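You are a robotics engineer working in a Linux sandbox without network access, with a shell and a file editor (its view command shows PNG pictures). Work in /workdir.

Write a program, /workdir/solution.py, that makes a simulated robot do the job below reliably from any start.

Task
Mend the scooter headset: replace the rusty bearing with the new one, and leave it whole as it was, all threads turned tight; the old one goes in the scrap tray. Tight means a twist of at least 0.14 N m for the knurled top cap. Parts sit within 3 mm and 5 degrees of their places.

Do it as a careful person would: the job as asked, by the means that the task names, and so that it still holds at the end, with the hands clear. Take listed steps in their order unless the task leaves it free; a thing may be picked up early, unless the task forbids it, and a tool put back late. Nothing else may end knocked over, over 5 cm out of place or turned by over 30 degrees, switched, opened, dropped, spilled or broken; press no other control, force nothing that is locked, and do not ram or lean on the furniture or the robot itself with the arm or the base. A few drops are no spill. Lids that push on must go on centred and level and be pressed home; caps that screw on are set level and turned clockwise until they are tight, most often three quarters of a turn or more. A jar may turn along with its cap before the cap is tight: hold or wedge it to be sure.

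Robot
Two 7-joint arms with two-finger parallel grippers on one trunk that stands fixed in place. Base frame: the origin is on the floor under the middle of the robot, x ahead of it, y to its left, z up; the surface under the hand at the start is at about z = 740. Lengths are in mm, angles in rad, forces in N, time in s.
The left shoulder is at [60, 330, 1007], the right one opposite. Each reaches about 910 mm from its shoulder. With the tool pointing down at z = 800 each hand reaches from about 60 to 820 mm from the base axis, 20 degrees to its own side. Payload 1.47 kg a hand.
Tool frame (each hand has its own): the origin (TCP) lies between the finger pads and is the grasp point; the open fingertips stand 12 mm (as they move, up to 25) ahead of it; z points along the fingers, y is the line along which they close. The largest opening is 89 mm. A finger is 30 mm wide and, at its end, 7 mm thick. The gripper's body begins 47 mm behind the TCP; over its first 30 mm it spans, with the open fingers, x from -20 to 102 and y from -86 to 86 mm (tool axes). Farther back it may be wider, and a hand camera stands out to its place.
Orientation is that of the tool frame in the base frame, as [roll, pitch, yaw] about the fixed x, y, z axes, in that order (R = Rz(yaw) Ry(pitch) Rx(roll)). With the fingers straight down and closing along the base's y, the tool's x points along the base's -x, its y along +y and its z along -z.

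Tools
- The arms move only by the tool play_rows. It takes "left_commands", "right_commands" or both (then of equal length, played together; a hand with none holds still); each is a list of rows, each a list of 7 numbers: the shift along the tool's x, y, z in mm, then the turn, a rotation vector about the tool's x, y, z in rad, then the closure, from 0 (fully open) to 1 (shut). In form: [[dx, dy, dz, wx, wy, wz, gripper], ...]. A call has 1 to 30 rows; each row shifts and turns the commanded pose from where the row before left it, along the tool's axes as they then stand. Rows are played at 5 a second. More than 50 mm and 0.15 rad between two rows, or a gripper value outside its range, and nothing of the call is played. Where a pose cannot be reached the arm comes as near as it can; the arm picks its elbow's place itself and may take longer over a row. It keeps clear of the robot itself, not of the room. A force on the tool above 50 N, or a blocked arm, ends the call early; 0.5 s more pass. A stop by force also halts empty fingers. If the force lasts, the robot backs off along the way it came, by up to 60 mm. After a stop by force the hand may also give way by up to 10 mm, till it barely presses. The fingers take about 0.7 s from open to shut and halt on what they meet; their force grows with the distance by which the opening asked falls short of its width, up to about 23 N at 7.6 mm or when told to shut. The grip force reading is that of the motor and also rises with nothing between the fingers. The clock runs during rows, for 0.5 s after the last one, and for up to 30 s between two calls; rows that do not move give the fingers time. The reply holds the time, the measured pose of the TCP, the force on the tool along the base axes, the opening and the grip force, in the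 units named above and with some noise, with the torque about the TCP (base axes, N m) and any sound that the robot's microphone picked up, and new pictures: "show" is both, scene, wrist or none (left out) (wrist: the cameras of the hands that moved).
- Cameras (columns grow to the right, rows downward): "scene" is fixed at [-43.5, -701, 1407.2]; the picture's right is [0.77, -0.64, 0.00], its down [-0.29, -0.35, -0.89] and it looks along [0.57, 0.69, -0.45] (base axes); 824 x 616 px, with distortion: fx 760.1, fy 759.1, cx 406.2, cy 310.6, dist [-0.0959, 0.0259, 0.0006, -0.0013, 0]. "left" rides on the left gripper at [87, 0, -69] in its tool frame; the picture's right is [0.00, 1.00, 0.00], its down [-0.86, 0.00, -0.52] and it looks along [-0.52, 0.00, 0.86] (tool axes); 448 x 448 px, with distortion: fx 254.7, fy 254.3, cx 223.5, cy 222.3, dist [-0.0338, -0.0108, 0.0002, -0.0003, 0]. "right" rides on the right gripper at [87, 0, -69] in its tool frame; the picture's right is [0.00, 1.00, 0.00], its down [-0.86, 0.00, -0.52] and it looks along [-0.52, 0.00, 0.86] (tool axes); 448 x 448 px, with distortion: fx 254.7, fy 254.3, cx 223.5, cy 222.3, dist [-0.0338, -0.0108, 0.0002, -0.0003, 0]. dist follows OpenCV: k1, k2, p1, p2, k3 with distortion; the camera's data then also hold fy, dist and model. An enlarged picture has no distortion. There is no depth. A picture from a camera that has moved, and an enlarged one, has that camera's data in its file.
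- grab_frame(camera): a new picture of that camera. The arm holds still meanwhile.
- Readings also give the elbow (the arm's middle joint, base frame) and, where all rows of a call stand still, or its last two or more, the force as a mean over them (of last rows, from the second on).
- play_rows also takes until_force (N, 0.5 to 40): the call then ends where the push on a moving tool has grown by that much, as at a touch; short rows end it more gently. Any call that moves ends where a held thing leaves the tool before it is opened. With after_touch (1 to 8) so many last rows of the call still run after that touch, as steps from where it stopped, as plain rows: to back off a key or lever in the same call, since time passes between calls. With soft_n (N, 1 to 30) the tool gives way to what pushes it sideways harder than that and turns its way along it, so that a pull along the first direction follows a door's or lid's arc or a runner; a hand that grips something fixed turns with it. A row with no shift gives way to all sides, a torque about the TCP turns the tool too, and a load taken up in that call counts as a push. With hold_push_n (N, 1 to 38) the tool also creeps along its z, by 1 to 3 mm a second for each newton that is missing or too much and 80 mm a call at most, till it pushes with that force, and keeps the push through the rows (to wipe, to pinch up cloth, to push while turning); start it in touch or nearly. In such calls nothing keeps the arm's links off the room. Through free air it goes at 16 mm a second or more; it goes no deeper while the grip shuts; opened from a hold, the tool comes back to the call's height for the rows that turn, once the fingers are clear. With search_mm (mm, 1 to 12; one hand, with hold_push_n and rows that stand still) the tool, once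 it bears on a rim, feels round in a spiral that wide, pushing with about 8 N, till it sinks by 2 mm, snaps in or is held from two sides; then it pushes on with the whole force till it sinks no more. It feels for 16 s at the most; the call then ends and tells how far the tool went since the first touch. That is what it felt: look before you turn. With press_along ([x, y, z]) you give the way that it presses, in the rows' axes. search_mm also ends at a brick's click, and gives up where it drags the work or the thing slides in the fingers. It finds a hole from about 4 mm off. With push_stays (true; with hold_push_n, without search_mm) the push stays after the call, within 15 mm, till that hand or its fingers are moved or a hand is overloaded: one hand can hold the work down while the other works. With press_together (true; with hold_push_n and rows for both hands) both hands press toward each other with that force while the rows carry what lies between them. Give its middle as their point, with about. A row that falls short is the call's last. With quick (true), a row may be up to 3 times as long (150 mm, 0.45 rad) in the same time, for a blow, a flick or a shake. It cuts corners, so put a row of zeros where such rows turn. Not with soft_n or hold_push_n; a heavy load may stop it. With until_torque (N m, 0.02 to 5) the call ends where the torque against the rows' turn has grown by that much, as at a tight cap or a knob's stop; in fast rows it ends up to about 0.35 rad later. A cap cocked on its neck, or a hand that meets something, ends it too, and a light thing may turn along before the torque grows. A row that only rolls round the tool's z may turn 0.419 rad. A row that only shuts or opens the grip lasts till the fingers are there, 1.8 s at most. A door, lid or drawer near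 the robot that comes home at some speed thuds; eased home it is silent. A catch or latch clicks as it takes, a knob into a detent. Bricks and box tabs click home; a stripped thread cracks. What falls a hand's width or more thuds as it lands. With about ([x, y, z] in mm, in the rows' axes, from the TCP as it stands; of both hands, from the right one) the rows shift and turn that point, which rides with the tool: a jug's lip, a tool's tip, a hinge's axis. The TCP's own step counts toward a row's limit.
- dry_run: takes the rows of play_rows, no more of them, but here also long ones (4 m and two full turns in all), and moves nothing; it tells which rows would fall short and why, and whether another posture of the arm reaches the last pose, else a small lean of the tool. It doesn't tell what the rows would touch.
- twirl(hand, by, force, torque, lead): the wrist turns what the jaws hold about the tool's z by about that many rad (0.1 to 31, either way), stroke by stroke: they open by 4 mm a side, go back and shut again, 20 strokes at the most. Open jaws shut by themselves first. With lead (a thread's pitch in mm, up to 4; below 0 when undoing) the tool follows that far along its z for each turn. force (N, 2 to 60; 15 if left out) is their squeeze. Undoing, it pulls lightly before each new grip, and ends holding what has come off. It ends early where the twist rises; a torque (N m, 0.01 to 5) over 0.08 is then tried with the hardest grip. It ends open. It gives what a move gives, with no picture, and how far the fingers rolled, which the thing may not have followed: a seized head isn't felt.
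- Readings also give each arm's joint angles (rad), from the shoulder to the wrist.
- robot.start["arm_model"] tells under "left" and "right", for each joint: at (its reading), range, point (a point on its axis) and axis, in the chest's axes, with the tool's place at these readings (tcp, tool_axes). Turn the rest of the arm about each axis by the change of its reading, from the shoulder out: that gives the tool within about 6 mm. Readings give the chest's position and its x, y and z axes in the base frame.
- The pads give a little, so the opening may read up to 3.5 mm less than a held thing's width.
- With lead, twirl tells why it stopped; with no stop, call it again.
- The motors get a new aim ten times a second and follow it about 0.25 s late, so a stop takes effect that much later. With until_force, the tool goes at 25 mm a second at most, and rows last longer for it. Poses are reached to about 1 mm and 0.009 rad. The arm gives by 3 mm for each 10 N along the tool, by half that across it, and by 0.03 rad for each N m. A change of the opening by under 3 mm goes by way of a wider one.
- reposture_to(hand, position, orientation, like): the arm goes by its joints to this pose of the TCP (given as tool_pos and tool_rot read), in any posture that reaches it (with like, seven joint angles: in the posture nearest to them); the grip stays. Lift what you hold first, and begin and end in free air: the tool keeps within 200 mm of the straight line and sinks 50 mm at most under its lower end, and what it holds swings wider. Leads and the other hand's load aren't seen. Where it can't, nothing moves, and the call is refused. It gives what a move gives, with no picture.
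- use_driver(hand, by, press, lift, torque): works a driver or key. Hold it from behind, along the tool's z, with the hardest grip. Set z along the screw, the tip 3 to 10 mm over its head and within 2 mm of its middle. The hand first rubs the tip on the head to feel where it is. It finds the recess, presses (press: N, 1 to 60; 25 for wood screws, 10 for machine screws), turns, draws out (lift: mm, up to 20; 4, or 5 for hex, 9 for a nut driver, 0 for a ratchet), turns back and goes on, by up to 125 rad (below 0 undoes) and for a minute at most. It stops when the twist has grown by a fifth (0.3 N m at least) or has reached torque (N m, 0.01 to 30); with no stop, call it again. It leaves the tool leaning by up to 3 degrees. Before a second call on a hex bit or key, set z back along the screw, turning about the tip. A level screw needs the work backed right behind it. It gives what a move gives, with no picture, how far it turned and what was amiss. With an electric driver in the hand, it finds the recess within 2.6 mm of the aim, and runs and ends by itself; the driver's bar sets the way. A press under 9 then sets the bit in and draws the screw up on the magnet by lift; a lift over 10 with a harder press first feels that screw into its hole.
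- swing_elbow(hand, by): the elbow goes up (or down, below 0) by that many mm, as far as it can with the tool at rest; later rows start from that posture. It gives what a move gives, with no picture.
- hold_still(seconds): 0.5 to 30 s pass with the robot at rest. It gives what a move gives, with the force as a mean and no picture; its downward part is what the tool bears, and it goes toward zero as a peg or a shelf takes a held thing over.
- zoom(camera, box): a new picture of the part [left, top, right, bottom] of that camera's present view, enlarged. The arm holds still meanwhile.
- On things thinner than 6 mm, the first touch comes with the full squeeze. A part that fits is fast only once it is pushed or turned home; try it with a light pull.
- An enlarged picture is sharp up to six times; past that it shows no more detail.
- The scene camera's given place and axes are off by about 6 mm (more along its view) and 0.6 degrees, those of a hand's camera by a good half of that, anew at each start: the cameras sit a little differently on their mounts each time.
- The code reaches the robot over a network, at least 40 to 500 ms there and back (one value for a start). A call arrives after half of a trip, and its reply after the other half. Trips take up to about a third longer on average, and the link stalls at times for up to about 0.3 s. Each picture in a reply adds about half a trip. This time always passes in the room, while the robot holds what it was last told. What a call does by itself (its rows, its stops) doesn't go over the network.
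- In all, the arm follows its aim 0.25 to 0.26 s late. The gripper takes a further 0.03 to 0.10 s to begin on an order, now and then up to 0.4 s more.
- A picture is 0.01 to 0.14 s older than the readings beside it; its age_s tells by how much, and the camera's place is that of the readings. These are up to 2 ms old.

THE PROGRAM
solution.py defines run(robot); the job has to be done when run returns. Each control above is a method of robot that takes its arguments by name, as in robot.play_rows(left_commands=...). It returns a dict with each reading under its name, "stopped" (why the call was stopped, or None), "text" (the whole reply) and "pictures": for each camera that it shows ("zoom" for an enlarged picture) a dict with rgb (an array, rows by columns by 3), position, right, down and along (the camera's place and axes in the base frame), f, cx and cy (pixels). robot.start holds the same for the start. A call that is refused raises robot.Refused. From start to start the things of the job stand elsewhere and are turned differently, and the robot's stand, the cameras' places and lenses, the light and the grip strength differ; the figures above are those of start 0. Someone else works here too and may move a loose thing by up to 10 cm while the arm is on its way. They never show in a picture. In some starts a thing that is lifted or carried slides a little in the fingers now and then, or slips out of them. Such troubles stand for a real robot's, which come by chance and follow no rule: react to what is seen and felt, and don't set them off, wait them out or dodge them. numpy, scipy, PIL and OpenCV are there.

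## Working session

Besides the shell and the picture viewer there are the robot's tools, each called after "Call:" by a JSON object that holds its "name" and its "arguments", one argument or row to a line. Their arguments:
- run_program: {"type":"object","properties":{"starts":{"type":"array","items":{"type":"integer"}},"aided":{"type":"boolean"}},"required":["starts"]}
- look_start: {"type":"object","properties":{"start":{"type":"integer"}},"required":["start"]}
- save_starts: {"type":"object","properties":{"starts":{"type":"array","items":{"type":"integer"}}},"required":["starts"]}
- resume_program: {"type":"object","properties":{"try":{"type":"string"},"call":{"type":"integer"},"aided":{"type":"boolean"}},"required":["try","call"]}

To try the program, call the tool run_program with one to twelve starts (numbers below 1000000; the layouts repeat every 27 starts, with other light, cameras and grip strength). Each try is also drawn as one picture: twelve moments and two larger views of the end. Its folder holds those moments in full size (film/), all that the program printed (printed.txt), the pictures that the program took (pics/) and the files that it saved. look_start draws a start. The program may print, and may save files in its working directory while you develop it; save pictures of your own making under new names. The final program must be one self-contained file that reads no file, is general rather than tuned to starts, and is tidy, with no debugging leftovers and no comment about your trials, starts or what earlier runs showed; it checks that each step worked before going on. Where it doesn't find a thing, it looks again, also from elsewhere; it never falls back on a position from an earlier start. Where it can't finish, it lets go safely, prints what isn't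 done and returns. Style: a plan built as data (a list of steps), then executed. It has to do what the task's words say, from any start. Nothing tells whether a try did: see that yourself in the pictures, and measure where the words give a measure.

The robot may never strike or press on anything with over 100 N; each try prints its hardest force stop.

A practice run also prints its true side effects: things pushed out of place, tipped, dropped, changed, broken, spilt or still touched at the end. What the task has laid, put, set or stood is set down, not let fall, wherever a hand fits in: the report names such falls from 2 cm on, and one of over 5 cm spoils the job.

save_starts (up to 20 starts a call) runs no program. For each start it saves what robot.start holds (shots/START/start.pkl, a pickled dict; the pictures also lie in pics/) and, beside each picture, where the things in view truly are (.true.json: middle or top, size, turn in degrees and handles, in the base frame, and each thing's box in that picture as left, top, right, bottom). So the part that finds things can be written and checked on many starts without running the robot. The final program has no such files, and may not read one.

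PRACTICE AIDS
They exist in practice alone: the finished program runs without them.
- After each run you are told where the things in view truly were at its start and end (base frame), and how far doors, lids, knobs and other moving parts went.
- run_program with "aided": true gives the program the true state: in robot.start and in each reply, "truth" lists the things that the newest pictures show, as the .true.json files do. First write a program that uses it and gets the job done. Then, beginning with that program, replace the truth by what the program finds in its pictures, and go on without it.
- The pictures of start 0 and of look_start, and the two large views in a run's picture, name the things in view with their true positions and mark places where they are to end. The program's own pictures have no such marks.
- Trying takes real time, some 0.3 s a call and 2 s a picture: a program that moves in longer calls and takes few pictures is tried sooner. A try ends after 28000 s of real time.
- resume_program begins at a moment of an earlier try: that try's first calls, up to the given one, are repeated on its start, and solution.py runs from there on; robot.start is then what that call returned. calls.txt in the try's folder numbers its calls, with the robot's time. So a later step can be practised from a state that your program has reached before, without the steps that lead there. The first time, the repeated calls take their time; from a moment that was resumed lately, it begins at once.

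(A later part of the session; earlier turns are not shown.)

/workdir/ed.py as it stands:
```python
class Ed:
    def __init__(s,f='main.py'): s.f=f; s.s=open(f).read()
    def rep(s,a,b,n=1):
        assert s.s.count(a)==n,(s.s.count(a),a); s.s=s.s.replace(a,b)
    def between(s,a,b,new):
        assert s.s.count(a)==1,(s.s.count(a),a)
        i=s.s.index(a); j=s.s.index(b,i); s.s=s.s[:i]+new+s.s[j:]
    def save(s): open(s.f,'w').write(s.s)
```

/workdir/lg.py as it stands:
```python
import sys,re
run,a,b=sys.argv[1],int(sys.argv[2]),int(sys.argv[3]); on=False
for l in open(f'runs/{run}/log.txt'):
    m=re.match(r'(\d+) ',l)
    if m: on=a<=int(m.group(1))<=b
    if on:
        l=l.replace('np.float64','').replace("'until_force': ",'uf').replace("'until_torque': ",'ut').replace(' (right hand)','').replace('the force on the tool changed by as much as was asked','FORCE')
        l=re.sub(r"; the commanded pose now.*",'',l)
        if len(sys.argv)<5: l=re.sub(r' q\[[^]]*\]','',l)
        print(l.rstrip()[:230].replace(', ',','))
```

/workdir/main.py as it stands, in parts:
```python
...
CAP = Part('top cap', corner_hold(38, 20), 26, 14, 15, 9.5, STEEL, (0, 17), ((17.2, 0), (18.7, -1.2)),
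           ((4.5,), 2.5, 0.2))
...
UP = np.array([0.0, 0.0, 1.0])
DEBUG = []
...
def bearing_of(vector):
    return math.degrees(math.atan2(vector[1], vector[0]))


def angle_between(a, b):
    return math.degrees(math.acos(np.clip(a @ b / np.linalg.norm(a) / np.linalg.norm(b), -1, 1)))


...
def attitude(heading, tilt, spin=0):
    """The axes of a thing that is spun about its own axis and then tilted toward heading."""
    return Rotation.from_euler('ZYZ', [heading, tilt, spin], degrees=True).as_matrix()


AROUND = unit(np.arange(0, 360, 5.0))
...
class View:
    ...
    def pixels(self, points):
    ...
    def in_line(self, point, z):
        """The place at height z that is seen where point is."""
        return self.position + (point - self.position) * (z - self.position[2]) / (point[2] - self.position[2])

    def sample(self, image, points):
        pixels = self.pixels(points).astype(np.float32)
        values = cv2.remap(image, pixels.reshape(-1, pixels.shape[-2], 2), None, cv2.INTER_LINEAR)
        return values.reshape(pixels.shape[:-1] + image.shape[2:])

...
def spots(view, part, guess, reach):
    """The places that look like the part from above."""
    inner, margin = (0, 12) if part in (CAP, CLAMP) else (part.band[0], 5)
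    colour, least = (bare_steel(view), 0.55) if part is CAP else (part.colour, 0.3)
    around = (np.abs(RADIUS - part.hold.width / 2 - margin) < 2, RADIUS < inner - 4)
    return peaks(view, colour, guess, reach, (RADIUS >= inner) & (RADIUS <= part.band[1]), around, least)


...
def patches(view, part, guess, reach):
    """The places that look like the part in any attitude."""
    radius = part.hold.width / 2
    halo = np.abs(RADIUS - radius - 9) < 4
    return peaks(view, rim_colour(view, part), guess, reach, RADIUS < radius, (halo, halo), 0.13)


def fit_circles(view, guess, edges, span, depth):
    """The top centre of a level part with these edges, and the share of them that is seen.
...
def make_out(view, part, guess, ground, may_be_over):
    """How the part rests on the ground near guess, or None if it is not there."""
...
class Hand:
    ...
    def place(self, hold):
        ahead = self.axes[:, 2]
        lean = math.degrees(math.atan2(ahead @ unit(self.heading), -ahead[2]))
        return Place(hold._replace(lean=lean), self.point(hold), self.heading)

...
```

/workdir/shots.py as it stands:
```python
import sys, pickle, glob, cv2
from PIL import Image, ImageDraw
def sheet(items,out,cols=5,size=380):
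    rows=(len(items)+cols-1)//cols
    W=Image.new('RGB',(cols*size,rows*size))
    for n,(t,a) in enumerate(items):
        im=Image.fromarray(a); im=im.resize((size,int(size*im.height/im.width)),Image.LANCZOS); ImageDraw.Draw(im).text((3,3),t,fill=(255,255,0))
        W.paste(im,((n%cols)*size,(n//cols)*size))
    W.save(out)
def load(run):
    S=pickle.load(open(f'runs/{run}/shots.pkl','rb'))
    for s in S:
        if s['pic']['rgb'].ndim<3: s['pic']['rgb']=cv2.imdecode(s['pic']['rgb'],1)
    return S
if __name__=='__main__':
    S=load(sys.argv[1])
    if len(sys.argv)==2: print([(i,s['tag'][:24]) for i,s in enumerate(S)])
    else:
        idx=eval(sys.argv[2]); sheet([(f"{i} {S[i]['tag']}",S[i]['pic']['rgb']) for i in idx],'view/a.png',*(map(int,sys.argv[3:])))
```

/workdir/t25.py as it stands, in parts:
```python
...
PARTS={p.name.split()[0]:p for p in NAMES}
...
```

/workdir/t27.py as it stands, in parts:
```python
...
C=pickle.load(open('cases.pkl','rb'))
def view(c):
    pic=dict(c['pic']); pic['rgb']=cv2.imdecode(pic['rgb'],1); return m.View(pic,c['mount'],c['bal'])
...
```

```bash
cd /workdir && python3 - <<'E'
import pickle
R=pickle.load(open('last.pkl','rb'))
for r in R:
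    if r[1]!='024_start108' and r[4] not in (None,0) : print(*r[:6],[tuple(float('%.2f'%x) for x in d) for d in r[6]])
print([ (r[0],r[6]) for r in R if r[4]==0 and r[6]])
E
```

```text
55 021_start104 14 top 41 ok [(0.68, 0.69, 0.14)]
56 021_start104 15 top 41 ok [(0.5, 0.6, 0.16)]
164 021_start110 12 top 41 ok [(0.58, 0.79, 0.24)]
165 021_start110 14 top 41 ok [(0.62, 0.68, 0.21)]
223 024_start100 75 top 41 ok [(0.46, 0.69, 0.19)]
224 024_start100 76 top 41 ok [(0.59, 0.61, 0.21)]
255 024_start102 20 top 180 ok []
256 024_start102 21 top 41 ok [(0.56, 0.67, 0.13)]
257 024_start102 22 top 41 ok [(0.59, 0.72, 0.2)]
313 024_start104 15 top 41 ok [(0.59, 0.68, 0.16)]
641 026_start115 86 top 180 ok []
642 026_start115 87 top 41 ok [(0.29, 0.59, 0.09)]
643 026_start115 88 top 41 ok [(0.44, 0.64, 0.18)]
770 026_start119 13 top 41 wrong0/41 d3 [(0.71, 0.64, 0.2)]
771 026_start119 14 top 41 ok [(0.65, 0.68, 0.2)]
772 026_start119 15 top 42 ok [(0.65, 0.68, 0.17)]
773 026_start119 16 top 42 ok [(0.71, 0.72, 0.17)]
797 026_start120 16 top 180 ok []
798 026_start120 17 top 41 ok [(0.6, 0.76, 0.17)]
799 026_start120 18 top 41 ok [(0.55, 0.68, 0.21)]
835 026_start122 13 top 41 ok [(0.47, 0.5, 0.13)]
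836 026_start122 14 top 41 ok [(0.44, 0.46, 0.13)]
837 026_start122 16 top 41 ok [(0.43, 0.46, 0.17)]
848 026_start122 39 top 41 wrong0/41 d5 [(0.7, 0.68, 0.21)]
923 032_start130 85 top 41 ok [(0.78, 0.81, 0.22)]
924 032_start130 86 top 41 wrong0/41 d5 [(0.8, 0.8, 0.12)]
925 032_start130 87 top 42 ok [(0.57, 0.59, 0.14)]
926 032_start130 88 top 41 ok [(0.55, 0.59, 0.09)]
927 032_start130 89 top 41 wrong0/41 d9 [(0.72, 0.56, 0.15)]
928 032_start130 90 top 42 wrong0/42 d9 [(0.72, 0.64, 0.13)]
929 032_start130 91 top 42 wrong0/42 d10 [(0.74, 0.59, 0.14)]
930 032_start130 92 top 42 wrong0/42 d10 [(0.73, 0.57, 0.16)]
931 032_start130 93 top 42 wrong0/42 d10 [(0.7, 0.6, 0.15)]
932 032_start130 94 top 42 wrong0/42 d8 [(0.7, 0.68, 0.16)]
933 032_start130 95 top 42 wrong0/42 d9 [(0.75, 0.63, 0.15)]
934 032_start130 96 top 42 wrong0/42 d10 [(0.7, 0.63, 0.13)]
935 032_start130 97 top 42 wrong0/42 d10 [(0.7, 0.55, 0.16)]
936 032_start130 98 top 42 wrong0/42 d10 [(0.69, 0.69, 0.16)]
937 032_start130 99 top 42 wrong0/42 d9 [(0.69, 0.56, 0.17)]
938 032_start130 100 top 42 wrong0/42 d10 [(0.73, 0.57, 0.16)]
939 032_start130 101 top 42 wrong0/42 d9 [(0.65, 0.53, 0.16)]
940 032_start130 102 top 42 wrong0/42 d10 [(0.7, 0.59, 0.15)]
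941 032_start130 103 top 42 wrong0/42 d11 [(0.75, 0.55, 0.14)]
942 032_start130 104 top 42 wrong0/42 d10 [(0.7, 0.56, 0.14)]
943 032_start130 105 top 42 wrong0/42 d9 [(0.73, 0.53, 0.15)]
944 032_start130 106 top 42 wrong0/42 d10 [(0.69, 0.61, 0.12)]
945 032_start130 107 top 42 wrong0/42 d10 [(0.72, 0.62, 0.14)]
946 032_start130 108 top 42 wrong0/42 d10 [(0.73, 0.63, 0.13)]
947 032_start130 109 top 42 wrong0/42 d9 [(0.69, 0.58, 0.16)]
948 032_start130 111 top 42 wrong0/42 d11 [(0.71, 0.6, 0.15)]
949 032_start130 112 top 42 wrong0/42 d10 [(0.71, 0.57, 0.19)]
950 032_start130 113 top 42 wrong0/42 d9 [(0.68, 0.54, 0.19)]
951 032_start130 114 top 42 wrong0/42 d11 [(0.7, 0.56, 0.16)]
952 032_start130 115 top 42 wrong0/42 d11 [(0.7, 0.55, 0.14)]
953 032_start130 116 top 42 wrong0/42 d10 [(0.73, 0.55, 0.14)]
954 032_start130 117 top 42 wrong0/42 d9 [(0.77, 0.58, 0.17)]
955 032_start130 122 top 42 wrong0/42 d10 [(0.72, 0.56, 0.13)]
956 032_start130 123 top 41 wrong0/41 d9 [(0.69, 0.58, 0.15)]
957 032_start130 124 top 42 wrong0/42 d9 [(0.7, 0.55, 0.15)]
958 032_start130 125 top 42 wrong0/42 d10 [(0.69, 0.56, 0.15)]
959 032_start130 126 top 42 wrong0/42 d9 [(0.71, 0.59, 0.16)]
960 032_start130 128 top 42 wrong0/42 d9 [(0.74, 0.54, 0.14)]
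961 032_start130 129 top 42 wrong0/42 d10 [(0.73, 0.58, 0.17)]
962 032_start130 130 top 42 wrong0/42 d10 [(0.7, 0.58, 0.16)]
963 032_start130 131 top 42 wrong0/42 d10 [(0.7, 0.62, 0.18)]
[(205, [(np.float32(0.81), np.float32(0.63), np.float32(0.13))])]
```

```bash
cd /workdir && cat > t28.py <<'E'
import sys,pickle,numpy as np,cv2
import main as m
from t25 import PARTS
from t27 import C,view
from shots import sheet
items=[]
for k in eval(sys.argv[1]):
    c=C[k]; v=view(c); part=PARTS[c['nm']]
    rest=m.make_out(v,part,c['guess'],c['ground'],True)
    img=np.ascontiguousarray(np.uint8(np.clip(v.rgb*255,0,255)))
    if rest is not None and len(sys.argv)<5:
        ax=rest.axis/np.linalg.norm(rest.axis); A=m.attitude(m.bearing_of(ax),m.angle_between(ax,m.UP))
        for h,col in ((part.body/2,(0,255,0)),(-part.body/2,(255,0,0))):
            for p in v.pixels(rest.middle+h*ax+part.hold.width/2*m.AROUND[::2]@A.T): cv2.circle(img,tuple(int(x) for x in p),2,col,-1)
    t=c['t']
    if t: cv2.drawMarker(img,tuple(int(x) for x in v.pixels(np.array(t['centre'],float))),(0,0,255),cv2.MARKER_CROSS,14,2)
    items.append((f"{k} {c['nm']} t{t and t['tilt']} {rest and round(m.angle_between(rest.axis,m.UP))}",img))
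sheet(items,'view/a.png',int(sys.argv[2]),int(sys.argv[3]))
E
python3 - <<'E'
from ed import Ed
e=Ed()
e.rep("score, rest = max((score, rest), *tumbled, key=lambda result: result[0])","score, rest = max((score - 0.25, rest), *tumbled, key=lambda result: result[0])")
e.save()
E
OMP_NUM_THREADS=1 python3 t28.py "[770,848,924,927,930,935,941,954,835,836,55,164]" 4 330
```

```text
(no output)
```

View /workdir/view/a.png

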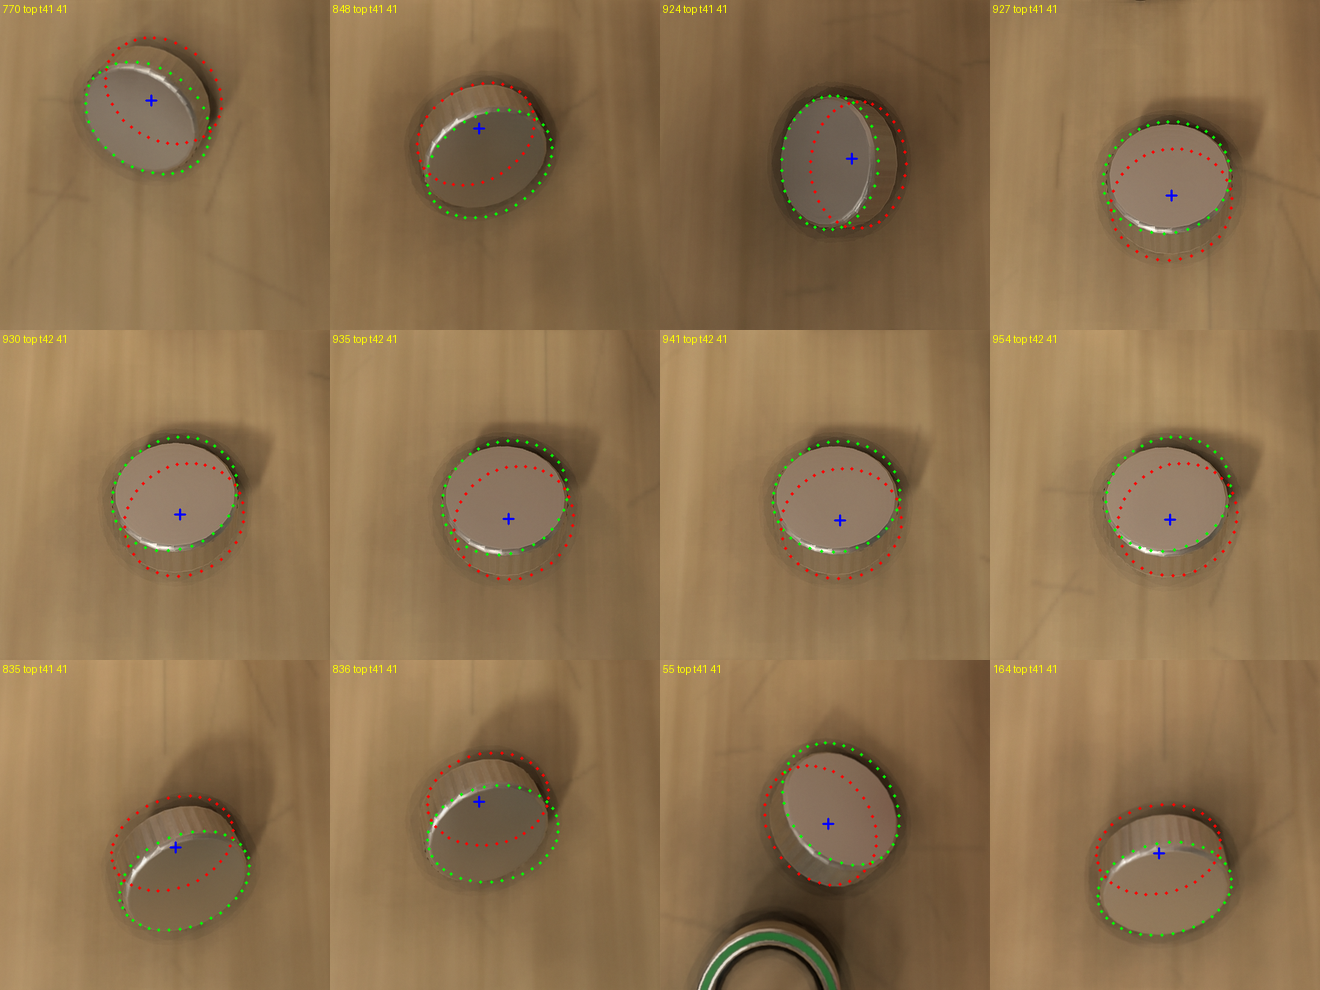

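```bash
cd /workdir && cat > t29.py <<'E'
import sys,pickle,math,numpy as np,cv2
from itertools import product
from multiprocessing import Pool
import main as m
from main import *
from t27 import C,view
def scores(v, guess, ground, rn, rf, hf, hh):
    sight = v.position - guess
    shades = cv2.GaussianBlur(np.sqrt(v.rgb), (0, 0), 0.3 * v.focal[0] / np.linalg.norm(sight))
    grid = np.array([[(x, y, 0.0)] for x, y in product(range(-12, 13), repeat=2)])
    def edginess(points, tangents):
        across = np.cross(tangents, sight)
        across *= 0.7 / np.linalg.norm(across, axis=1, keepdims=True)
        inner, outer = (v.sample(shades, points + sign * across) for sign in (-1, 1))
        return np.minimum(np.linalg.norm(outer - inner, axis=-1) / 0.08, 1)
    def fit(heading, tilt, height):
        middles, axes = v.in_line(guess, ground + height) + grid, attitude(heading, tilt)
        ways, axis = AROUND[::2] @ axes.T, axes[:, 2]
        near = math.copysign(1, sight @ axis) * axis
        shown = ways @ sight > 0
        rims = np.vstack([7*near + (rn if tilt else 18.6) * ways, (rf if tilt else 18.6) * ways[shown] - (hf if tilt else 7)*near])
        score = (edginess(middles + rims, np.cross(axis, np.vstack([ways, ways[shown]]))) - 0.35).sum(-1) / len(ways)
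        return score.max(),heading
    return max(fit(0,0,19),fit(0,0,7))[0], max(fit(h,41,hh) for h in range(0,360,10))
V=eval(sys.argv[1])
def one(k):
    c=C[k]; v=view(c); mid=v.in_line(c['guess'],c['ground']+26)
    f=spots(v,CAP,mid,30) or patches(v,CAP,mid,30)
    if not f: return k,None
    return k,[scores(v,f[0],c['ground'],*x) for x in V]
ks=[k for k,c in enumerate(C) if c['nm']=='top' and c['near'] and 38<c['t']['tilt']<45 and (k<932)]
up=[k for k,c in enumerate(C) if c['nm']=='top' and c['near'] and c['t']['tilt'] in (0,180)][::6]
with Pool(2) as p: R=p.map(one,ks+up)
for k,s in R:
    if s: print(k,C[k]['t']['tilt'],'%.2f'%s[0][0],' | '.join('%.2f %3d'%x[1] for x in s))
E
time OMP_NUM_THREADS=1 python3 t29.py "[(18.6,18.6,7,17.7),(17.3,18.6,7,17.7),(17.3,18.0,6,17.7),(17.6,17.8,7,17.7),(17.3,18.6,5.5,17.7),(17.8,18.3,6,15)]"
```

```text
55 41 0.68 0.69  50 | 0.62  80 | 0.79  60 | 0.76  50 | 0.72  60 | 0.86  60
56 41 0.50 0.60 330 | 0.59 330 | 0.59 330 | 0.53 330 | 0.60 330 | 0.59 330
164 41 0.58 0.79 280 | 0.75 280 | 0.83 280 | 0.76 280 | 0.81 280 | 0.84 280
165 41 0.62 0.68 280 | 0.66 270 | 0.76 280 | 0.79 280 | 0.76 280 | 0.79 280
223 41 0.46 0.69 290 | 0.57 290 | 0.64 290 | 0.66 290 | 0.67 290 | 0.65 290
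224 41 0.59 0.61 280 | 0.56 290 | 0.64 290 | 0.71 290 | 0.64 290 | 0.70 290
256 41 0.56 0.67 260 | 0.72 270 | 0.81 260 | 0.70 260 | 0.79 270 | 0.83 260
257 41 0.59 0.72 270 | 0.74 270 | 0.81 270 | 0.72 260 | 0.74 260 | 0.82 270
313 41 0.59 0.68 260 | 0.71 260 | 0.82 260 | 0.80 260 | 0.83 260 | 0.81 260
642 41 0.29 0.59 280 | 0.45 280 | 0.57 290 | 0.63 290 | 0.57 290 | 0.62 290
643 41 0.44 0.64 280 | 0.47 290 | 0.53 290 | 0.59 290 | 0.54 290 | 0.58 290
770 41 0.71 0.64 240 | 0.83 230 | 0.74 240 | 0.79 230 | 0.78 240 | 0.74 230
771 41 0.65 0.68 220 | 0.85 230 | 0.78 230 | 0.83 240 | 0.81 230 | 0.77 230
772 42 0.65 0.68 230 | 0.82 230 | 0.80 230 | 0.85 230 | 0.77 230 | 0.84 230
773 42 0.71 0.72 240 | 0.80 230 | 0.81 230 | 0.85 230 | 0.81 230 | 0.82 230
798 41 0.60 0.76 270 | 0.84 270 | 0.83 270 | 0.82 270 | 0.84 270 | 0.84 270
799 41 0.55 0.68 270 | 0.80 270 | 0.79 270 | 0.81 270 | 0.78 270 | 0.80 270
835 41 0.47 0.50 290 | 0.52 300 | 0.54 300 | 0.47 290 | 0.47 300 | 0.54 300
836 41 0.44 0.46 280 | 0.47 300 | 0.48 290 | 0.43 300 | 0.41 300 | 0.46 300
837 41 0.43 0.46 270 | 0.48 300 | 0.43 290 | 0.44 280 | 0.45 300 | 0.48 290
848 41 0.70 0.68 300 | 0.63 300 | 0.72 300 | 0.70 290 | 0.72 300 | 0.76 290
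923 41 0.78 0.81 170 | 0.76 170 | 0.79 170 | 0.81 170 | 0.81 170 | 0.84 160
924 41 0.80 0.80 170 | 0.74 170 | 0.77 170 | 0.82 180 | 0.76 170 | 0.82 160
925 42 0.57 0.59 190 | 0.57 170 | 0.59 170 | 0.54 180 | 0.54 180 | 0.61 170
926 41 0.55 0.59 110 | 0.55  90 | 0.56  90 | 0.70 270 | 0.59 310 | 0.67 270
927 41 0.72 0.56 100 | 0.57  90 | 0.56  90 | 0.59  90 | 0.58  90 | 0.58  90
928 42 0.72 0.64 110 | 0.53 320 | 0.60 100 | 0.62 100 | 0.54 100 | 0.66 100
929 42 0.74 0.59 110 | 0.52 340 | 0.58  30 | 0.60 100 | 0.57  30 | 0.58  30
930 42 0.73 0.57 110 | 0.57 320 | 0.60  90 | 0.59  30 | 0.56 320 | 0.59 100
931 42 0.70 0.60 110 | 0.59  90 | 0.64  90 | 0.61 100 | 0.60  90 | 0.62  90
1 0 0.93 0.64 170 | 0.59 120 | 0.54  40 | 0.59 110 | 0.55  50 | 0.53 130
52 0 0.96 0.80  20 | 0.81  10 | 0.84  20 | 0.85  20 | 0.84  20 | 0.83  20
102 0 0.85 0.65 320 | 0.67  30 | 0.60  10 | 0.63  20 | 0.65  30 | 0.63  10
155 0 0.91 0.71 330 | 0.75  60 | 0.75 330 | 0.80 340 | 0.77  50 | 0.78 330
225 0 0.98 0.74 130 | 0.68 330 | 0.66 100 | 0.70 140 | 0.66 100 | 0.68 140
284 0 0.93 0.65 150 | 0.60 110 | 0.57  40 | 0.60 140 | 0.57  50 | 0.58  40
331 0 0.92 0.67 330 | 0.69 330 | 0.70 150 | 0.70 130 | 0.70 150 | 0.70 130
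393 0 0.91 0.65 340 | 0.65 120 | 0.66 130 | 0.67 140 | 0.66 130 | 0.67 130
493 0 0.97 0.71 120 | 0.71 340 | 0.71 120 | 0.73 130 | 0.71 120 | 0.74 130
573 0 0.94 0.67  70 | 0.59  10 | 0.58  30 | 0.60  20 | 0.59 170 | 0.58  30
613 0 0.96 0.67 150 | 0.60 130 | 0.53 100 | 0.56  90 | 0.54 100 | 0.54  90
661 0 0.96 0.68 270 | 0.58 120 | 0.53  20 | 0.58 130 | 0.57  40 | 0.55  20
774 0 0.95 0.65 340 | 0.70 120 | 0.71 140 | 0.72 140 | 0.70 340 | 0.71 350
801 0 0.92 0.65 350 | 0.62 130 | 0.61 140 | 0.63 130 | 0.63 140 | 0.63 120
875 0 0.98 0.73 330 | 0.70 310 | 0.66 330 | 0.68 320 | 0.66 300 | 0.67  90
1006 0 0.90 0.69 310 | 0.71 330 | 0.69 350 | 0.72 330 | 0.69 350 | 0.71 350
1129 0 0.95 0.67  20 | 0.63 270 | 0.59  10 | 0.62  10 | 0.61  20 | 0.60  10
real	0m23.654s
user	0m45.394s
sys	0m0.256s
```

```bash
cd /workdir && cat > t30.py <<'E'
import sys,pickle,math,numpy as np,cv2
from multiprocessing import Pool
import main as m
from main import *
from t27 import C,view
def one(k):
    c=C[k]; v=view(c); mid=v.in_line(c['guess'],c['ground']+26)
    f=spots(v,CAP,mid,30) or patches(v,CAP,mid,30)
    if not f: return k,None
    best=None
    top,share=fit_circles(v,f[0],CAP.edges,8,14)
    return k,round(share,2),round(top[2]-c['ground'],1)
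ks=[k for k,c in enumerate(C) if c['nm']=='top' and c['near'] and 38<c['t']['tilt']<45 and (k<940)]
up=[k for k,c in enumerate(C) if c['nm']=='top' and c['near'] and c['t']['tilt'] in (0,180)]
with Pool(2) as p:
    print(p.map(one,ks)); R=p.map(one,up); print(sorted(R,key=lambda r:r[1] or 0)[:25]); print([r for r in R if r[1] and abs(r[2]-26)>4])
E
time OMP_NUM_THREADS=1 python3 t30.py | sed 's/np.float64//g'
```

```text
[(55, 0.35, (28.1)), (56, 0.31, (11.6)), (164, 0.27, (22.3)), (165, 0.33, (22.4)), (223, 0.35, (33.5)), (224, 0.38, (29.8)), (256, 0.29, (21.7)), (257, 0.3, (17.9)), (313, 0.35, (20.5)), (642, 0.35, (30.1)), (643, 0.3, (29.5)), (770, 0.33, (22.8)), (771, 0.28, (22.7)), (772, 0.31, (16.6)), (773, 0.33, (17.2)), (798, 0.32, (19.9)), (799, 0.26, (16.4)), (835, 0.24, (11.2)), (836, 0.31, (21.7)), (837, 0.26, (19.9)), (848, 0.43, (29.4)), (923, 0.38, (23.6)), (924, 0.38, (29.4)), (925, 0.35, (30.1)), (926, 0.27, (11.3)), (927, 0.38, (13.0)), (928, 0.38, (14.5)), (929, 0.38, (18.2)), (930, 0.38, (11.6)), (931, 0.35, (13.7)), (932, 0.35, (18.1)), (933, 0.36, (13.7)), (934, 0.31, (21.9)), (935, 0.42, (21.7)), (936, 0.35, (14.5)), (937, 0.32, (11.3)), (938, 0.35, (12.1)), (939, 0.4, (19.7))]
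[(255, 0.35, (15.8)), (797, 0.47, (11.9)), (641, 0.49, (14.0)), (922, 0.67, (25.7)), (284, 0.68, (24.9)), (310, 0.68, (26.8)), (639, 0.68, (26.1)), (1, 0.69, (23.3)), (613, 0.69, (26.0)), (661, 0.69, (25.5)), (821, 0.69, (26.0)), (1129, 0.69, (26.2)), (315, 0.7, (22.8)), (591, 0.7, (25.6)), (58, 0.71, (24.4)), (259, 0.71, (24.1)), (153, 0.72, (26.6)), (167, 0.72, (24.6)), (249, 0.72, (26.1)), (573, 0.72, (25.8)), (137, 0.73, (21.9)), (489, 0.73, (25.4)), (490, 0.73, (23.3)), (761, 0.73, (25.7)), (793, 0.73, (24.6))]
[(102, 0.75, (21.9)), (136, 0.81, (21.4)), (137, 0.73, (21.9)), (180, 0.82, (20.7)), (255, 0.35, (15.8)), (393, 0.78, (19.7)), (641, 0.49, (14.0)), (744, 0.74, (21.5)), (774, 0.8, (20.8)), (775, 0.75, (21.0)), (797, 0.47, (11.9)), (1064, 0.73, (21.5))]
real	0m26.167s
user	0m42.732s
sys	0m6.328s
```

```bash
cd /workdir && python3 - <<'E'
from ed import Ed
e=Ed()
e.rep("def fit(heading, tilt, height):","def fit(heading, tilt, height, radius=18.6):")
e.rep("rims = np.vstack([near + 18.6 * ways, 18.6 * ways[shown] - near])","rims = np.vstack([near + radius * ways, radius * ways[shown] - near])")
e.rep("ends = np.array([side * axes[:, 1] + along * axis for side in (-18.6, 18.6) for along in (-5, -2, 2, 5)])",
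      "ends = np.array([side * radius * axes[:, 1] + along * axis for side in (-1, 1) for along in (-5, -2, 2, 5)])")
e.rep('''    if score < 0.82:
        tumbled = [fit(heading, *way) for heading in range(0, 360, 10) for way in ((41, 17.7), (90, 19))]
        DEBUG.append((round(score,2), *[round(max(s for s, r in tumbled[k::2]),2) for k in (0,1)]))
''','''    if score < 0.82 and fit_circles(view, rest.middle + CAP.body / 2 * UP, CAP.edges, 3, 14)[1] < 0.55:
        tumbled = [fit(heading, *way) for heading in range(0, 360, 10) for way in ((41, 17.7, 17.8), (90, 19))]
''')
e.rep("DEBUG = []\n","")
e.rep("    return rest if score > 0.4 else None\n\ndef rim_rest","    return rest if score > 0.4 else None\n\n\ndef rim_rest")
e.rep("        return place.heading\n","        return place.heading + math.copysign(35, self.bench.front - place.heading)\n")
e.save()
E
OMP_NUM_THREADS=1 python3 t27.py "nm=='top'" | cut -c1-400
OMP_NUM_THREADS=1 python3 t27.py "nm not in ('top','bar') and 10<tilt<170" all | cut -c1-700
```

```text
[(('top', -1, 'ok'), 81), (('top', -1, 'phant'), 7), (('top', 0, 'ok'), 3), (('top', 0, 'okS'), 91), (('top', 40, 'ok'), 61), (('top', 40, 'wrong'), 2), (('top', 80, 'wrong'), 3), (('top', 180, 'ok'), 3)]
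410 024_start108 75 top 35 wrong0/35 d2 []
411 024_start108 76 top 88 wrong0/88 d1 []
415 024_start108 82 top None phantom []
420 024_start108 90 top 88 wrong41/88 d0 []
437 024_start108 113 top None phantom []
439 024_start108 116 top 88 wrong180/88 d1 []
440 024_start108 119 top None phantom []
447 024_start108 130 top None phantom []
455 024_start108 145 top None phantom []
458 024_start108 151 top None phantom []
839 026_start122 18 top None phantom []
926 032_start130 88 top 41 wrong41/41 d10 []
[(('centring', 160, 'wrong'), 1), (('dust', 20, 'wrong'), 3), (('dust', 40, 'wrong'), 6), (('gold', 40, 'wrong'), 1), (('new', 20, 'wrong'), 6), (('new', 80, 'ok'), 3), (('purple', 40, 'wrong'), 1), (('rusty', 40, 'wrong'), 5), (('rusty', 80, 'miss'), 6), (('rusty', 80, 'ok'), 3)]
10 021_start100 41 new 28 wrong0/28 d3 []
11 021_start100 42 new 90 ok []
12 021_start100 62 new 90 ok []
13 021_start100 82 new 90 ok []
132 021_start107 68 centring 160 wrong0/160 d1 []
233 024_start101 29 purple 30 wrong0/30 d1 []
262 024_start102 38 gold 33 wrong0/33 d2 []
327 024_start104 58 rusty 90 ok []
328 024_start104 59 rusty 90 ok []
329 024_start104 60 rusty 90 ok []
535 024_start111 52 new 22 wrong0/22 d2 []
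626 026_start115 45 new 18 wrong0/18 d1 []
627 026_start115 46 new 18 wrong0/18 d1 []
628 026_start115 47 new 15 wrong0/15 d2 []
629 026_start115 48 new 15 wrong0/15 d2 []
1020 032_start132 43 rusty 35 wrong0/35 d3 []
1021 032_start132 44 rusty 34 wrong0/34 d2 []
1022 032_start132 45 rusty 33 wrong0/33 d1 []
1023 032_start132 46 rusty 33 wrong0/33 d1 []
1024 032_start132 47 rusty 33 wrong0/33 d1 []
1025 032_start132 48 rusty 90 miss []
1026 032_start132 62 rusty 90 miss []
1031 032_start132 82 rusty 90 miss []
1034 032_start132 100 rusty 90 miss []
1039 032_start132 120 rusty 90 miss []
1041 032_start132 137 rusty 90 miss []
1070 032_start134 31 dust 36 wrong0/36 d1 []
1071 032_start134 32 dust 41 wrong0/41 d1 []
1072 032_start134 33 dust 42 wrong0/42 d1 []
1073 032_start134 34 dust 29 wrong0/29 d2 []
1074 032_start134 35 dust 29 wrong0/29 d1 []
1091 032_start317 35 dust 28 wrong0/28 d1 []
1092 032_start317 36 dust 31 wrong0/31 d1 []
1093 032_start317 37 dust 32 wrong0/32 d1 []
1094 032_start317 38 dust 35 wrong0/35 d1 []
```

```bash
cd /workdir && cp main.py main_v6c.py && OMP_NUM_THREADS=1 python3 t28.py "[10,132,233,262,535,626,1020,1023,1025,1026,1070,1072,1073,1091,1094,327]" 4 330 raw
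```

```text
(no output)
```

View /workdir/view/a.png

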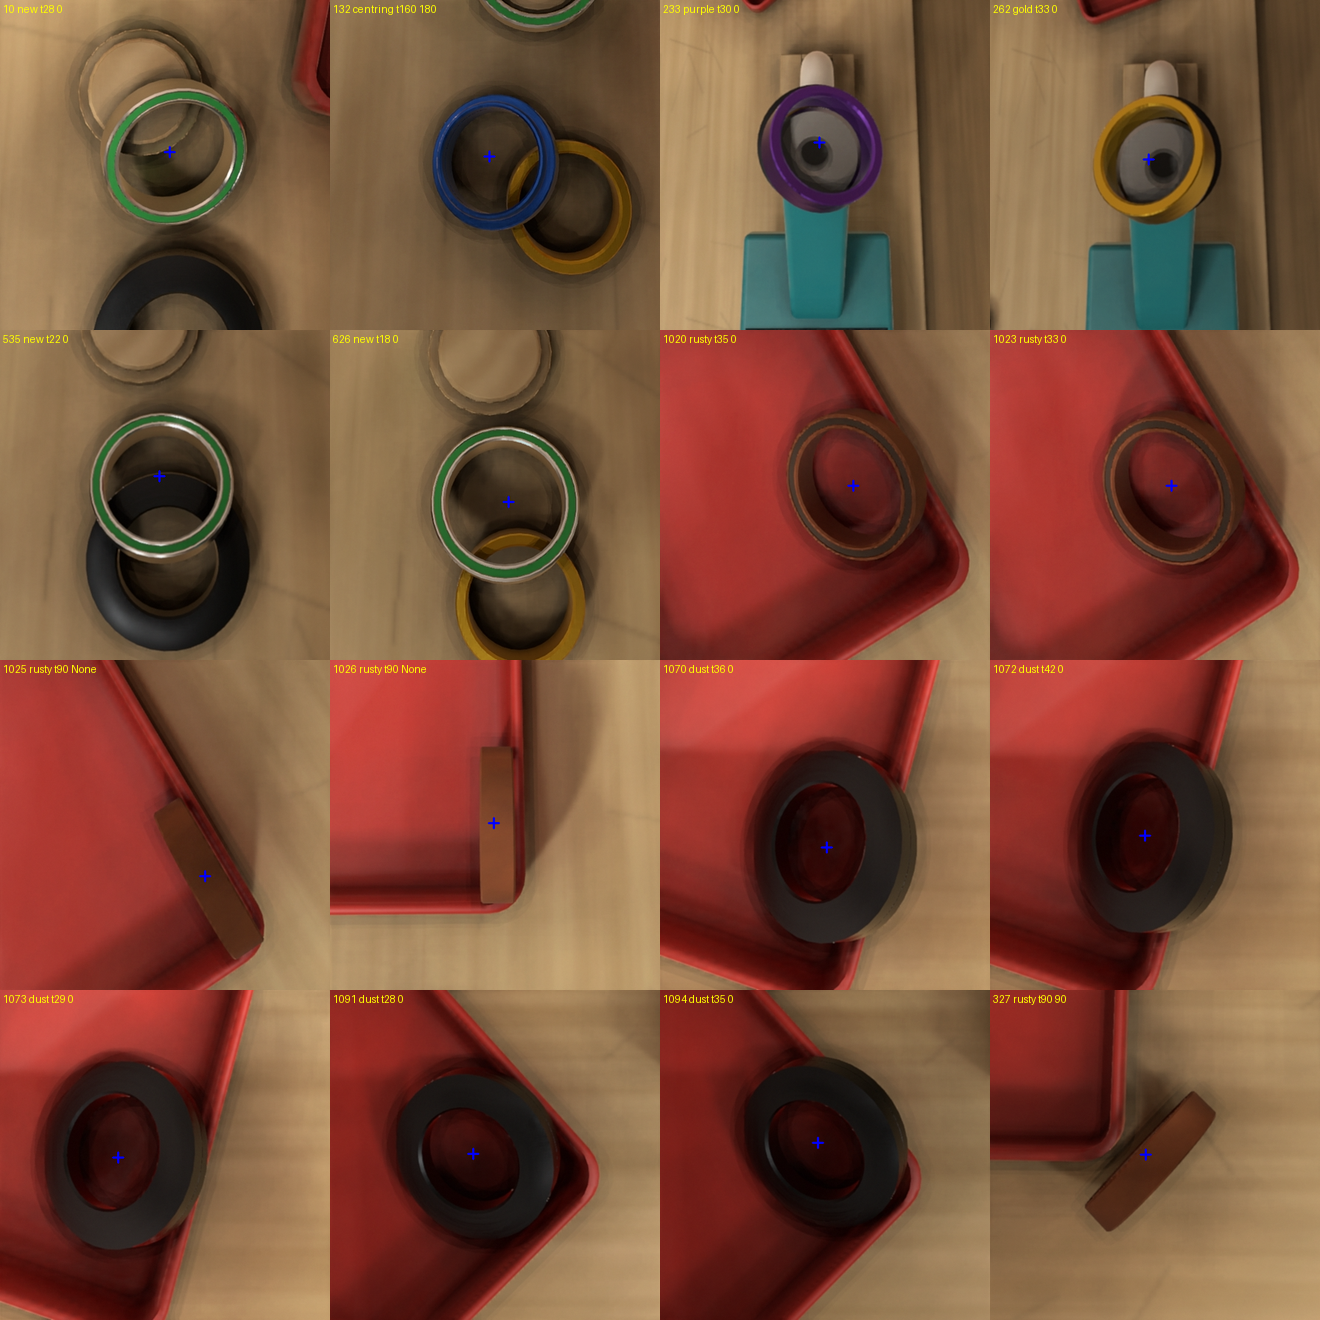

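```bash
cd /workdir && grep -n "PIC 35 \|PIC 39 " runs/032_start317/log.txt; a=$(grep "PIC 35 " runs/032_start317/log.txt | cut -d' ' -f1); python3 lg.py 032_start317 $a $((a+62)) | grep -v "spots\|DRY" | cut -c1-190
```

```text
341:268 PIC 35 inspect<locate:dust
399:310 PIC 39 inspect<locate:dust
268 PIC 35 inspect<locate:dust
      fit_circles [574.4,96.44,776.09] d[1.2,-0.2,9.2] share 0.40
      make_out dust cover [573.7,96.7,761.5] axis[0.0,0.0,1.0] lugsFalse sure False
    locate 264-268 dust cover wall 27 tilt 0/28 sure False; miss [-0.3,-0.3,-10.5]
269 t492.2 draw_from_wall:dust<pick_up:dust 3  p[574.9,96.3,826.0] h0.2 w1.4 F[-0.08,-0.09,-0.17] T0.01
271 t494.3 go<draw_from_wall:dust 6  p[566.5,95.1,831.3] h10.0 w1.4 F[0.04,-0.03,-0.06] T0.02
      option (38,[2.0,45.0,-15.0,0.0],[573.7,96.7,758.7],10,[-0.0,-0.0,-45.0],None) cpu 0.0
272 t496.8 draw_from_wall:dust<pick_up:dust 7 {uf5} p[567.7,96.7,798.4] h10.1 w1.1 F[-1.4,1.2,0.1] T0.02 ["stopped in row 5: FORCE
273 t497.9 draw_from_wall:dust<pick_up:dust 2  p[567.7,96.2,798.5] h10.1 w1.1 F[-0.95,1.67,2.18] T0.01
274 t499.8 draw_from_wall:dust<pick_up:dust 6  p[568.1,95.5,843.8] h10.0 w1.1 F[0.02,-0.01,0.2] T0.01
275 t501.7 locate:dust<_told:dust 3  p[568.2,95.6,843.7] h10.0 w88.9 F[0.2,0.02,0.07] T-0.03
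277 t503.9 go<inspect 6  p[574.7,96.8,826.0] h0.1 w88.9 F[-0.06,0.45,0.05] T0.04
      option (43,[88.9,45.0,-15.0,0.0],[573.7,96.7,806.8],0,[0.0,0.0,0.0],None) cpu 0.1
278 PIC 36 inspect<locate:dust
      fit_circles [576.8,91.69,777.27] d[1.1,-1.0,10.4] share 0.39
      make_out dust cover [576.2,91.6,761.5] axis[0.0,0.0,1.0] lugsFalse sure False
    locate 274-278 dust cover wall 21 tilt 0/31 sure False; miss [0.2,-1.4,-11.5]
279 t506.1 draw_from_wall:dust<pick_up:dust 3  p[574.9,96.8,826.0] h0.1 w1.7 F[-0.07,0.17,-0.06] T0.03
281 t508.2 go<draw_from_wall:dust 6  p[570.5,91.1,831.0] h9.5 w1.7 F[-0.26,0.08,0.01] T-0.01
      option (35,[2.0,45.0,-15.0,0.0],[576.2,91.6,758.7],10,[-0.0,-0.0,-45.0],None) cpu 0.0
282 t510.5 draw_from_wall:dust<pick_up:dust 7 {uf5} p[568.5,90.4,803.1] h10.1 w1.7 F[-0.3,0.5,0.2] T-0.01 ["stopped in row 5: FORCE
283 t511.5 draw_from_wall:dust<pick_up:dust 2  p[568.6,90.5,803.2] h10.1 w1.7 F[-0.07,-0.19,-0.04] T0.0
284 t513.4 draw_from_wall:dust<pick_up:dust 6  p[569.5,89.8,848.6] h10.1 w1.7 F[-0.16,-0.03,0.1] T-0.01
285 t515.3 locate:dust<_told:dust 3  p[569.5,89.9,848.6] h10.1 w88.6 F[-0.01,-0.16,-0.01] T0.0
287 t517.5 go<inspect 6  p[580.0,92.4,825.0] h0.2 w88.6 F[0.11,0.11,-0.53] T0.02
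      option (43,[88.6,45.0,-15.0,0.0],[576.2,91.6,806.8],0,[0.0,0.0,0.0],None) cpu 0.1
288 PIC 37 inspect<locate:dust
      fit_circles [577.28,90.91,777.34] d[2.1,-1.7,10.5] share 0.31
      make_out dust cover [576.3,91.0,761.5] axis[0.0,0.0,1.0] lugsFalse sure False
    locate 284-288 dust cover wall 21 tilt 0/32 sure False; miss [-0.7,0.0,-11.5]
289 t519.9 draw_from_wall:dust<pick_up:dust 3  p[580.1,92.2,825.0] h0.2 w2.0 F[0.12,0.11,0.07] T-0.01
291 t521.9 go<draw_from_wall:dust 6  p[569.3,89.5,831.0] h9.8 w2.0 F[-0.09,-0.2,0.03] T-0.02
      option (35,[2.0,45.0,-15.0,0.0],[576.3,91.0,758.7],10,[-0.0,-0.0,-45.0],None) cpu 0.0
292 t524.3 draw_from_wall:dust<pick_up:dust 7 {uf5} p[568.3,91.0,801.0] h10.0 w2.0 F[0.1,0.7,1.0] T0.0 ["stopped in row 5: FORCE
293 t525.3 draw_from_wall:dust<pick_up:dust 2  p[568.8,89.9,801.6] h10.0 w1.6 F[-0.63,1.15,1.0] T0.04
294 t527.2 draw_from_wall:dust<pick_up:dust 6  p[568.0,89.2,846.6] h10.0 w1.8 F[0.42,0.03,0.13] T-0.01
295 t529.1 locate:dust<_told:dust 3  p[568.1,89.3,846.6] h10.0 w88.3 F[-0.11,0.02,-0.15] T-0.03
297 t531.3 go<inspect 6  p[578.0,90.7,826.5] h0.1 w88.3 F[0.21,-0.32,-0.33] T-0.01
      option (43,[88.3,45.0,-15.0,0.0],[576.3,91.0,806.8],0,[0.0,0.0,0.0],None) cpu 0.1
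298 PIC 38 inspect<locate:dust
      fit_circles [578.73,88.31,777.75] d[2.4,-1.7,10.9] share 0.33
      make_out dust cover [578.0,88.4,761.5] axis[0.0,0.0,1.0] lugsFalse sure False
    locate 294-298 dust cover wall 17 tilt 0/35 sure False; miss [-1.0,-0.6,-12.5]
300 t536.3 go<pick_up:dust 17  p[577.4,88.2,814.4] h40.0 w88.3 F[-0.05,0.16,-0.21] T0.0
      option (465,[48.0,0.0,-0.0,10.0],[578.0,88.4,757.6],40,[-0.0,-0.0,-35.0],0) cpu 0.3
301 t537.8 pick_up:dust<take:dust 3  p[577.3,88.2,814.5] h40.0 w57.8 F[0.22,-0.07,0.03] T0.01
302 t540.3 close_on:dust<pick_up:dust 6 {uf7} p[578.8,89.1,780.7] h40.0 w57.8 F[-0.31,-0.37,-0.11] T0.02
303 t541.6 close_on:dust<pick_up:dust 3  p[578.3,88.2,781.0] h40.0 w57.8 F[-0.07,0.4,-0.19] T-0.02
304 t547.7 close_on:dust<pick_up:dust 3  p[577.9,88.0,781.6] h40.0 w13.8 F[0.05,-0.76,2.29] T-0.04
305 t549.4 pick_up:dust<take:dust 3  p[578.1,88.1,781.0] h40.0 w58.0 F[0.12,-0.17,0.42] T-0.01
306 t551.1 pick_up:dust<take:dust 5  p[578.4,88.1,815.3] h40.0 w58.0 F[-0.11,-0.08,0.82] T-0.01
307 t552.8 locate:dust<_told:dust 3  p[578.3,88.1,815.3] h40.0 w88.8 F[-0.05,-0.01,0.13] T-0.01
309 t556.7 go<inspect 14  p[580.6,88.6,826.8] h-0.1 w88.8 F[0.06,0.04,0.03] T-0.02
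      option (43,[88.8,45.0,-15.0,0.0],[578.0,88.4,806.8],0,[0.0,0.0,0.0],None) cpu 0.2
310 PIC 39 inspect<locate:dust
      fit_circles [567.29,105.49,766.77] d[-0.7,1.1,-0.1] share 0.57
      make_out dust cover [567.3,105.5,761.5] axis[-0.0,-0.0,-1.0] lugsFalse sure False
312 t559.0 go<inspect 5  p[568.7,105.2,825.4] h-0.1 w88.8 F[0.12,0.08,-0.03] T0.01
      option (43,[88.8,45.0,-15.0,0.0],[567.3,105.5,806.8],0,[0.0,0.0,0.0],None) cpu 0.1
313 PIC 40 inspect<locate:dust
      fit_circles [567.78,104.83,766.83] d[-0.5,0.3,-0.0] share 0.73
      make_out dust cover [567.8,104.8,761.5] axis[-0.0,-0.0,-1.0] lugsFalse sure False
    locate 306-313 dust cover wall 37 tilt 180/180 sure False; miss [0.8,-0.2,0.5]
315 t562.5 go<pick_up:dust 10  p[555.5,102.0,817.7] h20.2 w88.8 F[-0.01,0.19,-0.12] T0.01
      option (481,[48.0,60.0,-15.0,10.0],[567.8,104.8,757.4],20,[-0.0,-0.0,-35.0],60) cpu 0.3
316 t564.2 pick_up:dust<take:dust 3  p[555.6,101.9,817.8] h20.2 w58.1 F[-0.04,0.27,-0.26] T0.01
317 t566.3 close_on:dust<pick_up:dust 6 {uf7} p[557.1,100.1,795.7] h20.0 w58.1 F[0.7,-0.3,1.0] T0.01 ["stopped in row 4: FORCE
318 t567.4 close_on:dust<pick_up:dust 2  p[556.4,100.1,796.1] h20.0 w58.1 F[0.54,-0.65,0.81] T0.02
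319 t568.9 pick_up:dust<take:dust 4  p[556.2,101.1,816.2] h19.9 w58.1 F[0.13,0.34,0.17] T0.0
321 t574.4 ease_arm<locate:dust 23  p[510.4,-81.5,1196.0] h90.0 w58.1 F[-0.29,-0.33,-0.2] T-0.02
322 t576.9 ease_arm<locate:dust reposture_to  p[512.4,-80.9,1194.9] h90.1 w58.1 F[0.2,-0.2,-0.4] T0.01
323 t578.0 ease_arm<locate:dust 2  p[512.0,-80.7,1194.9] h90.1 w58.1 F[0.05,-0.05,-0.08] T0.01
324 t579.5 locate:dust<_told:dust 3  p[512.1,-80.7,1194.9] h90.1 w88.7 F[-0.17,-0.12,0.05] T-0.02
326 t585.5 go<inspect 25  p[568.8,105.0,827.3] h0.0 w88.7 F[0.11,-0.15,-0.27] T0.0
      option (43,[88.7,45.0,-15.0,0.0],[567.8,104.8,806.8],0,[0.0,0.0,0.0],None) cpu 0.1
327 PIC 41 inspect<locate:dust
      fit_circles [565.87,106.34,766.71] d[0.1,0.5,-0.1] share 0.61
      make_out dust cover [565.9,106.3,761.5] axis[-0.0,-0.0,-1.0] lugsFalse sure False
    locate 319-327 dust cover wall 37 tilt 180/180 sure False; miss [-0.1,0.3,0.5]
329 t592.6 go<pick_up:dust 28  p[569.1,110.6,818.4] h79.8 w88.7 F[0.3,0.08,-0.11] T-0.01
      option (443,[48.0,20.0,-12.0,10.0],[565.9,106.3,757.4],80,[-0.0,-0.0,-35.0],20) cpu 0.3
330 t594.1 pick_up:dust<take:dust 3  p[569.2,110.6,818.5] h79.8 w57.9 F[0.01,-0.04,-0.26] T0.01
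```

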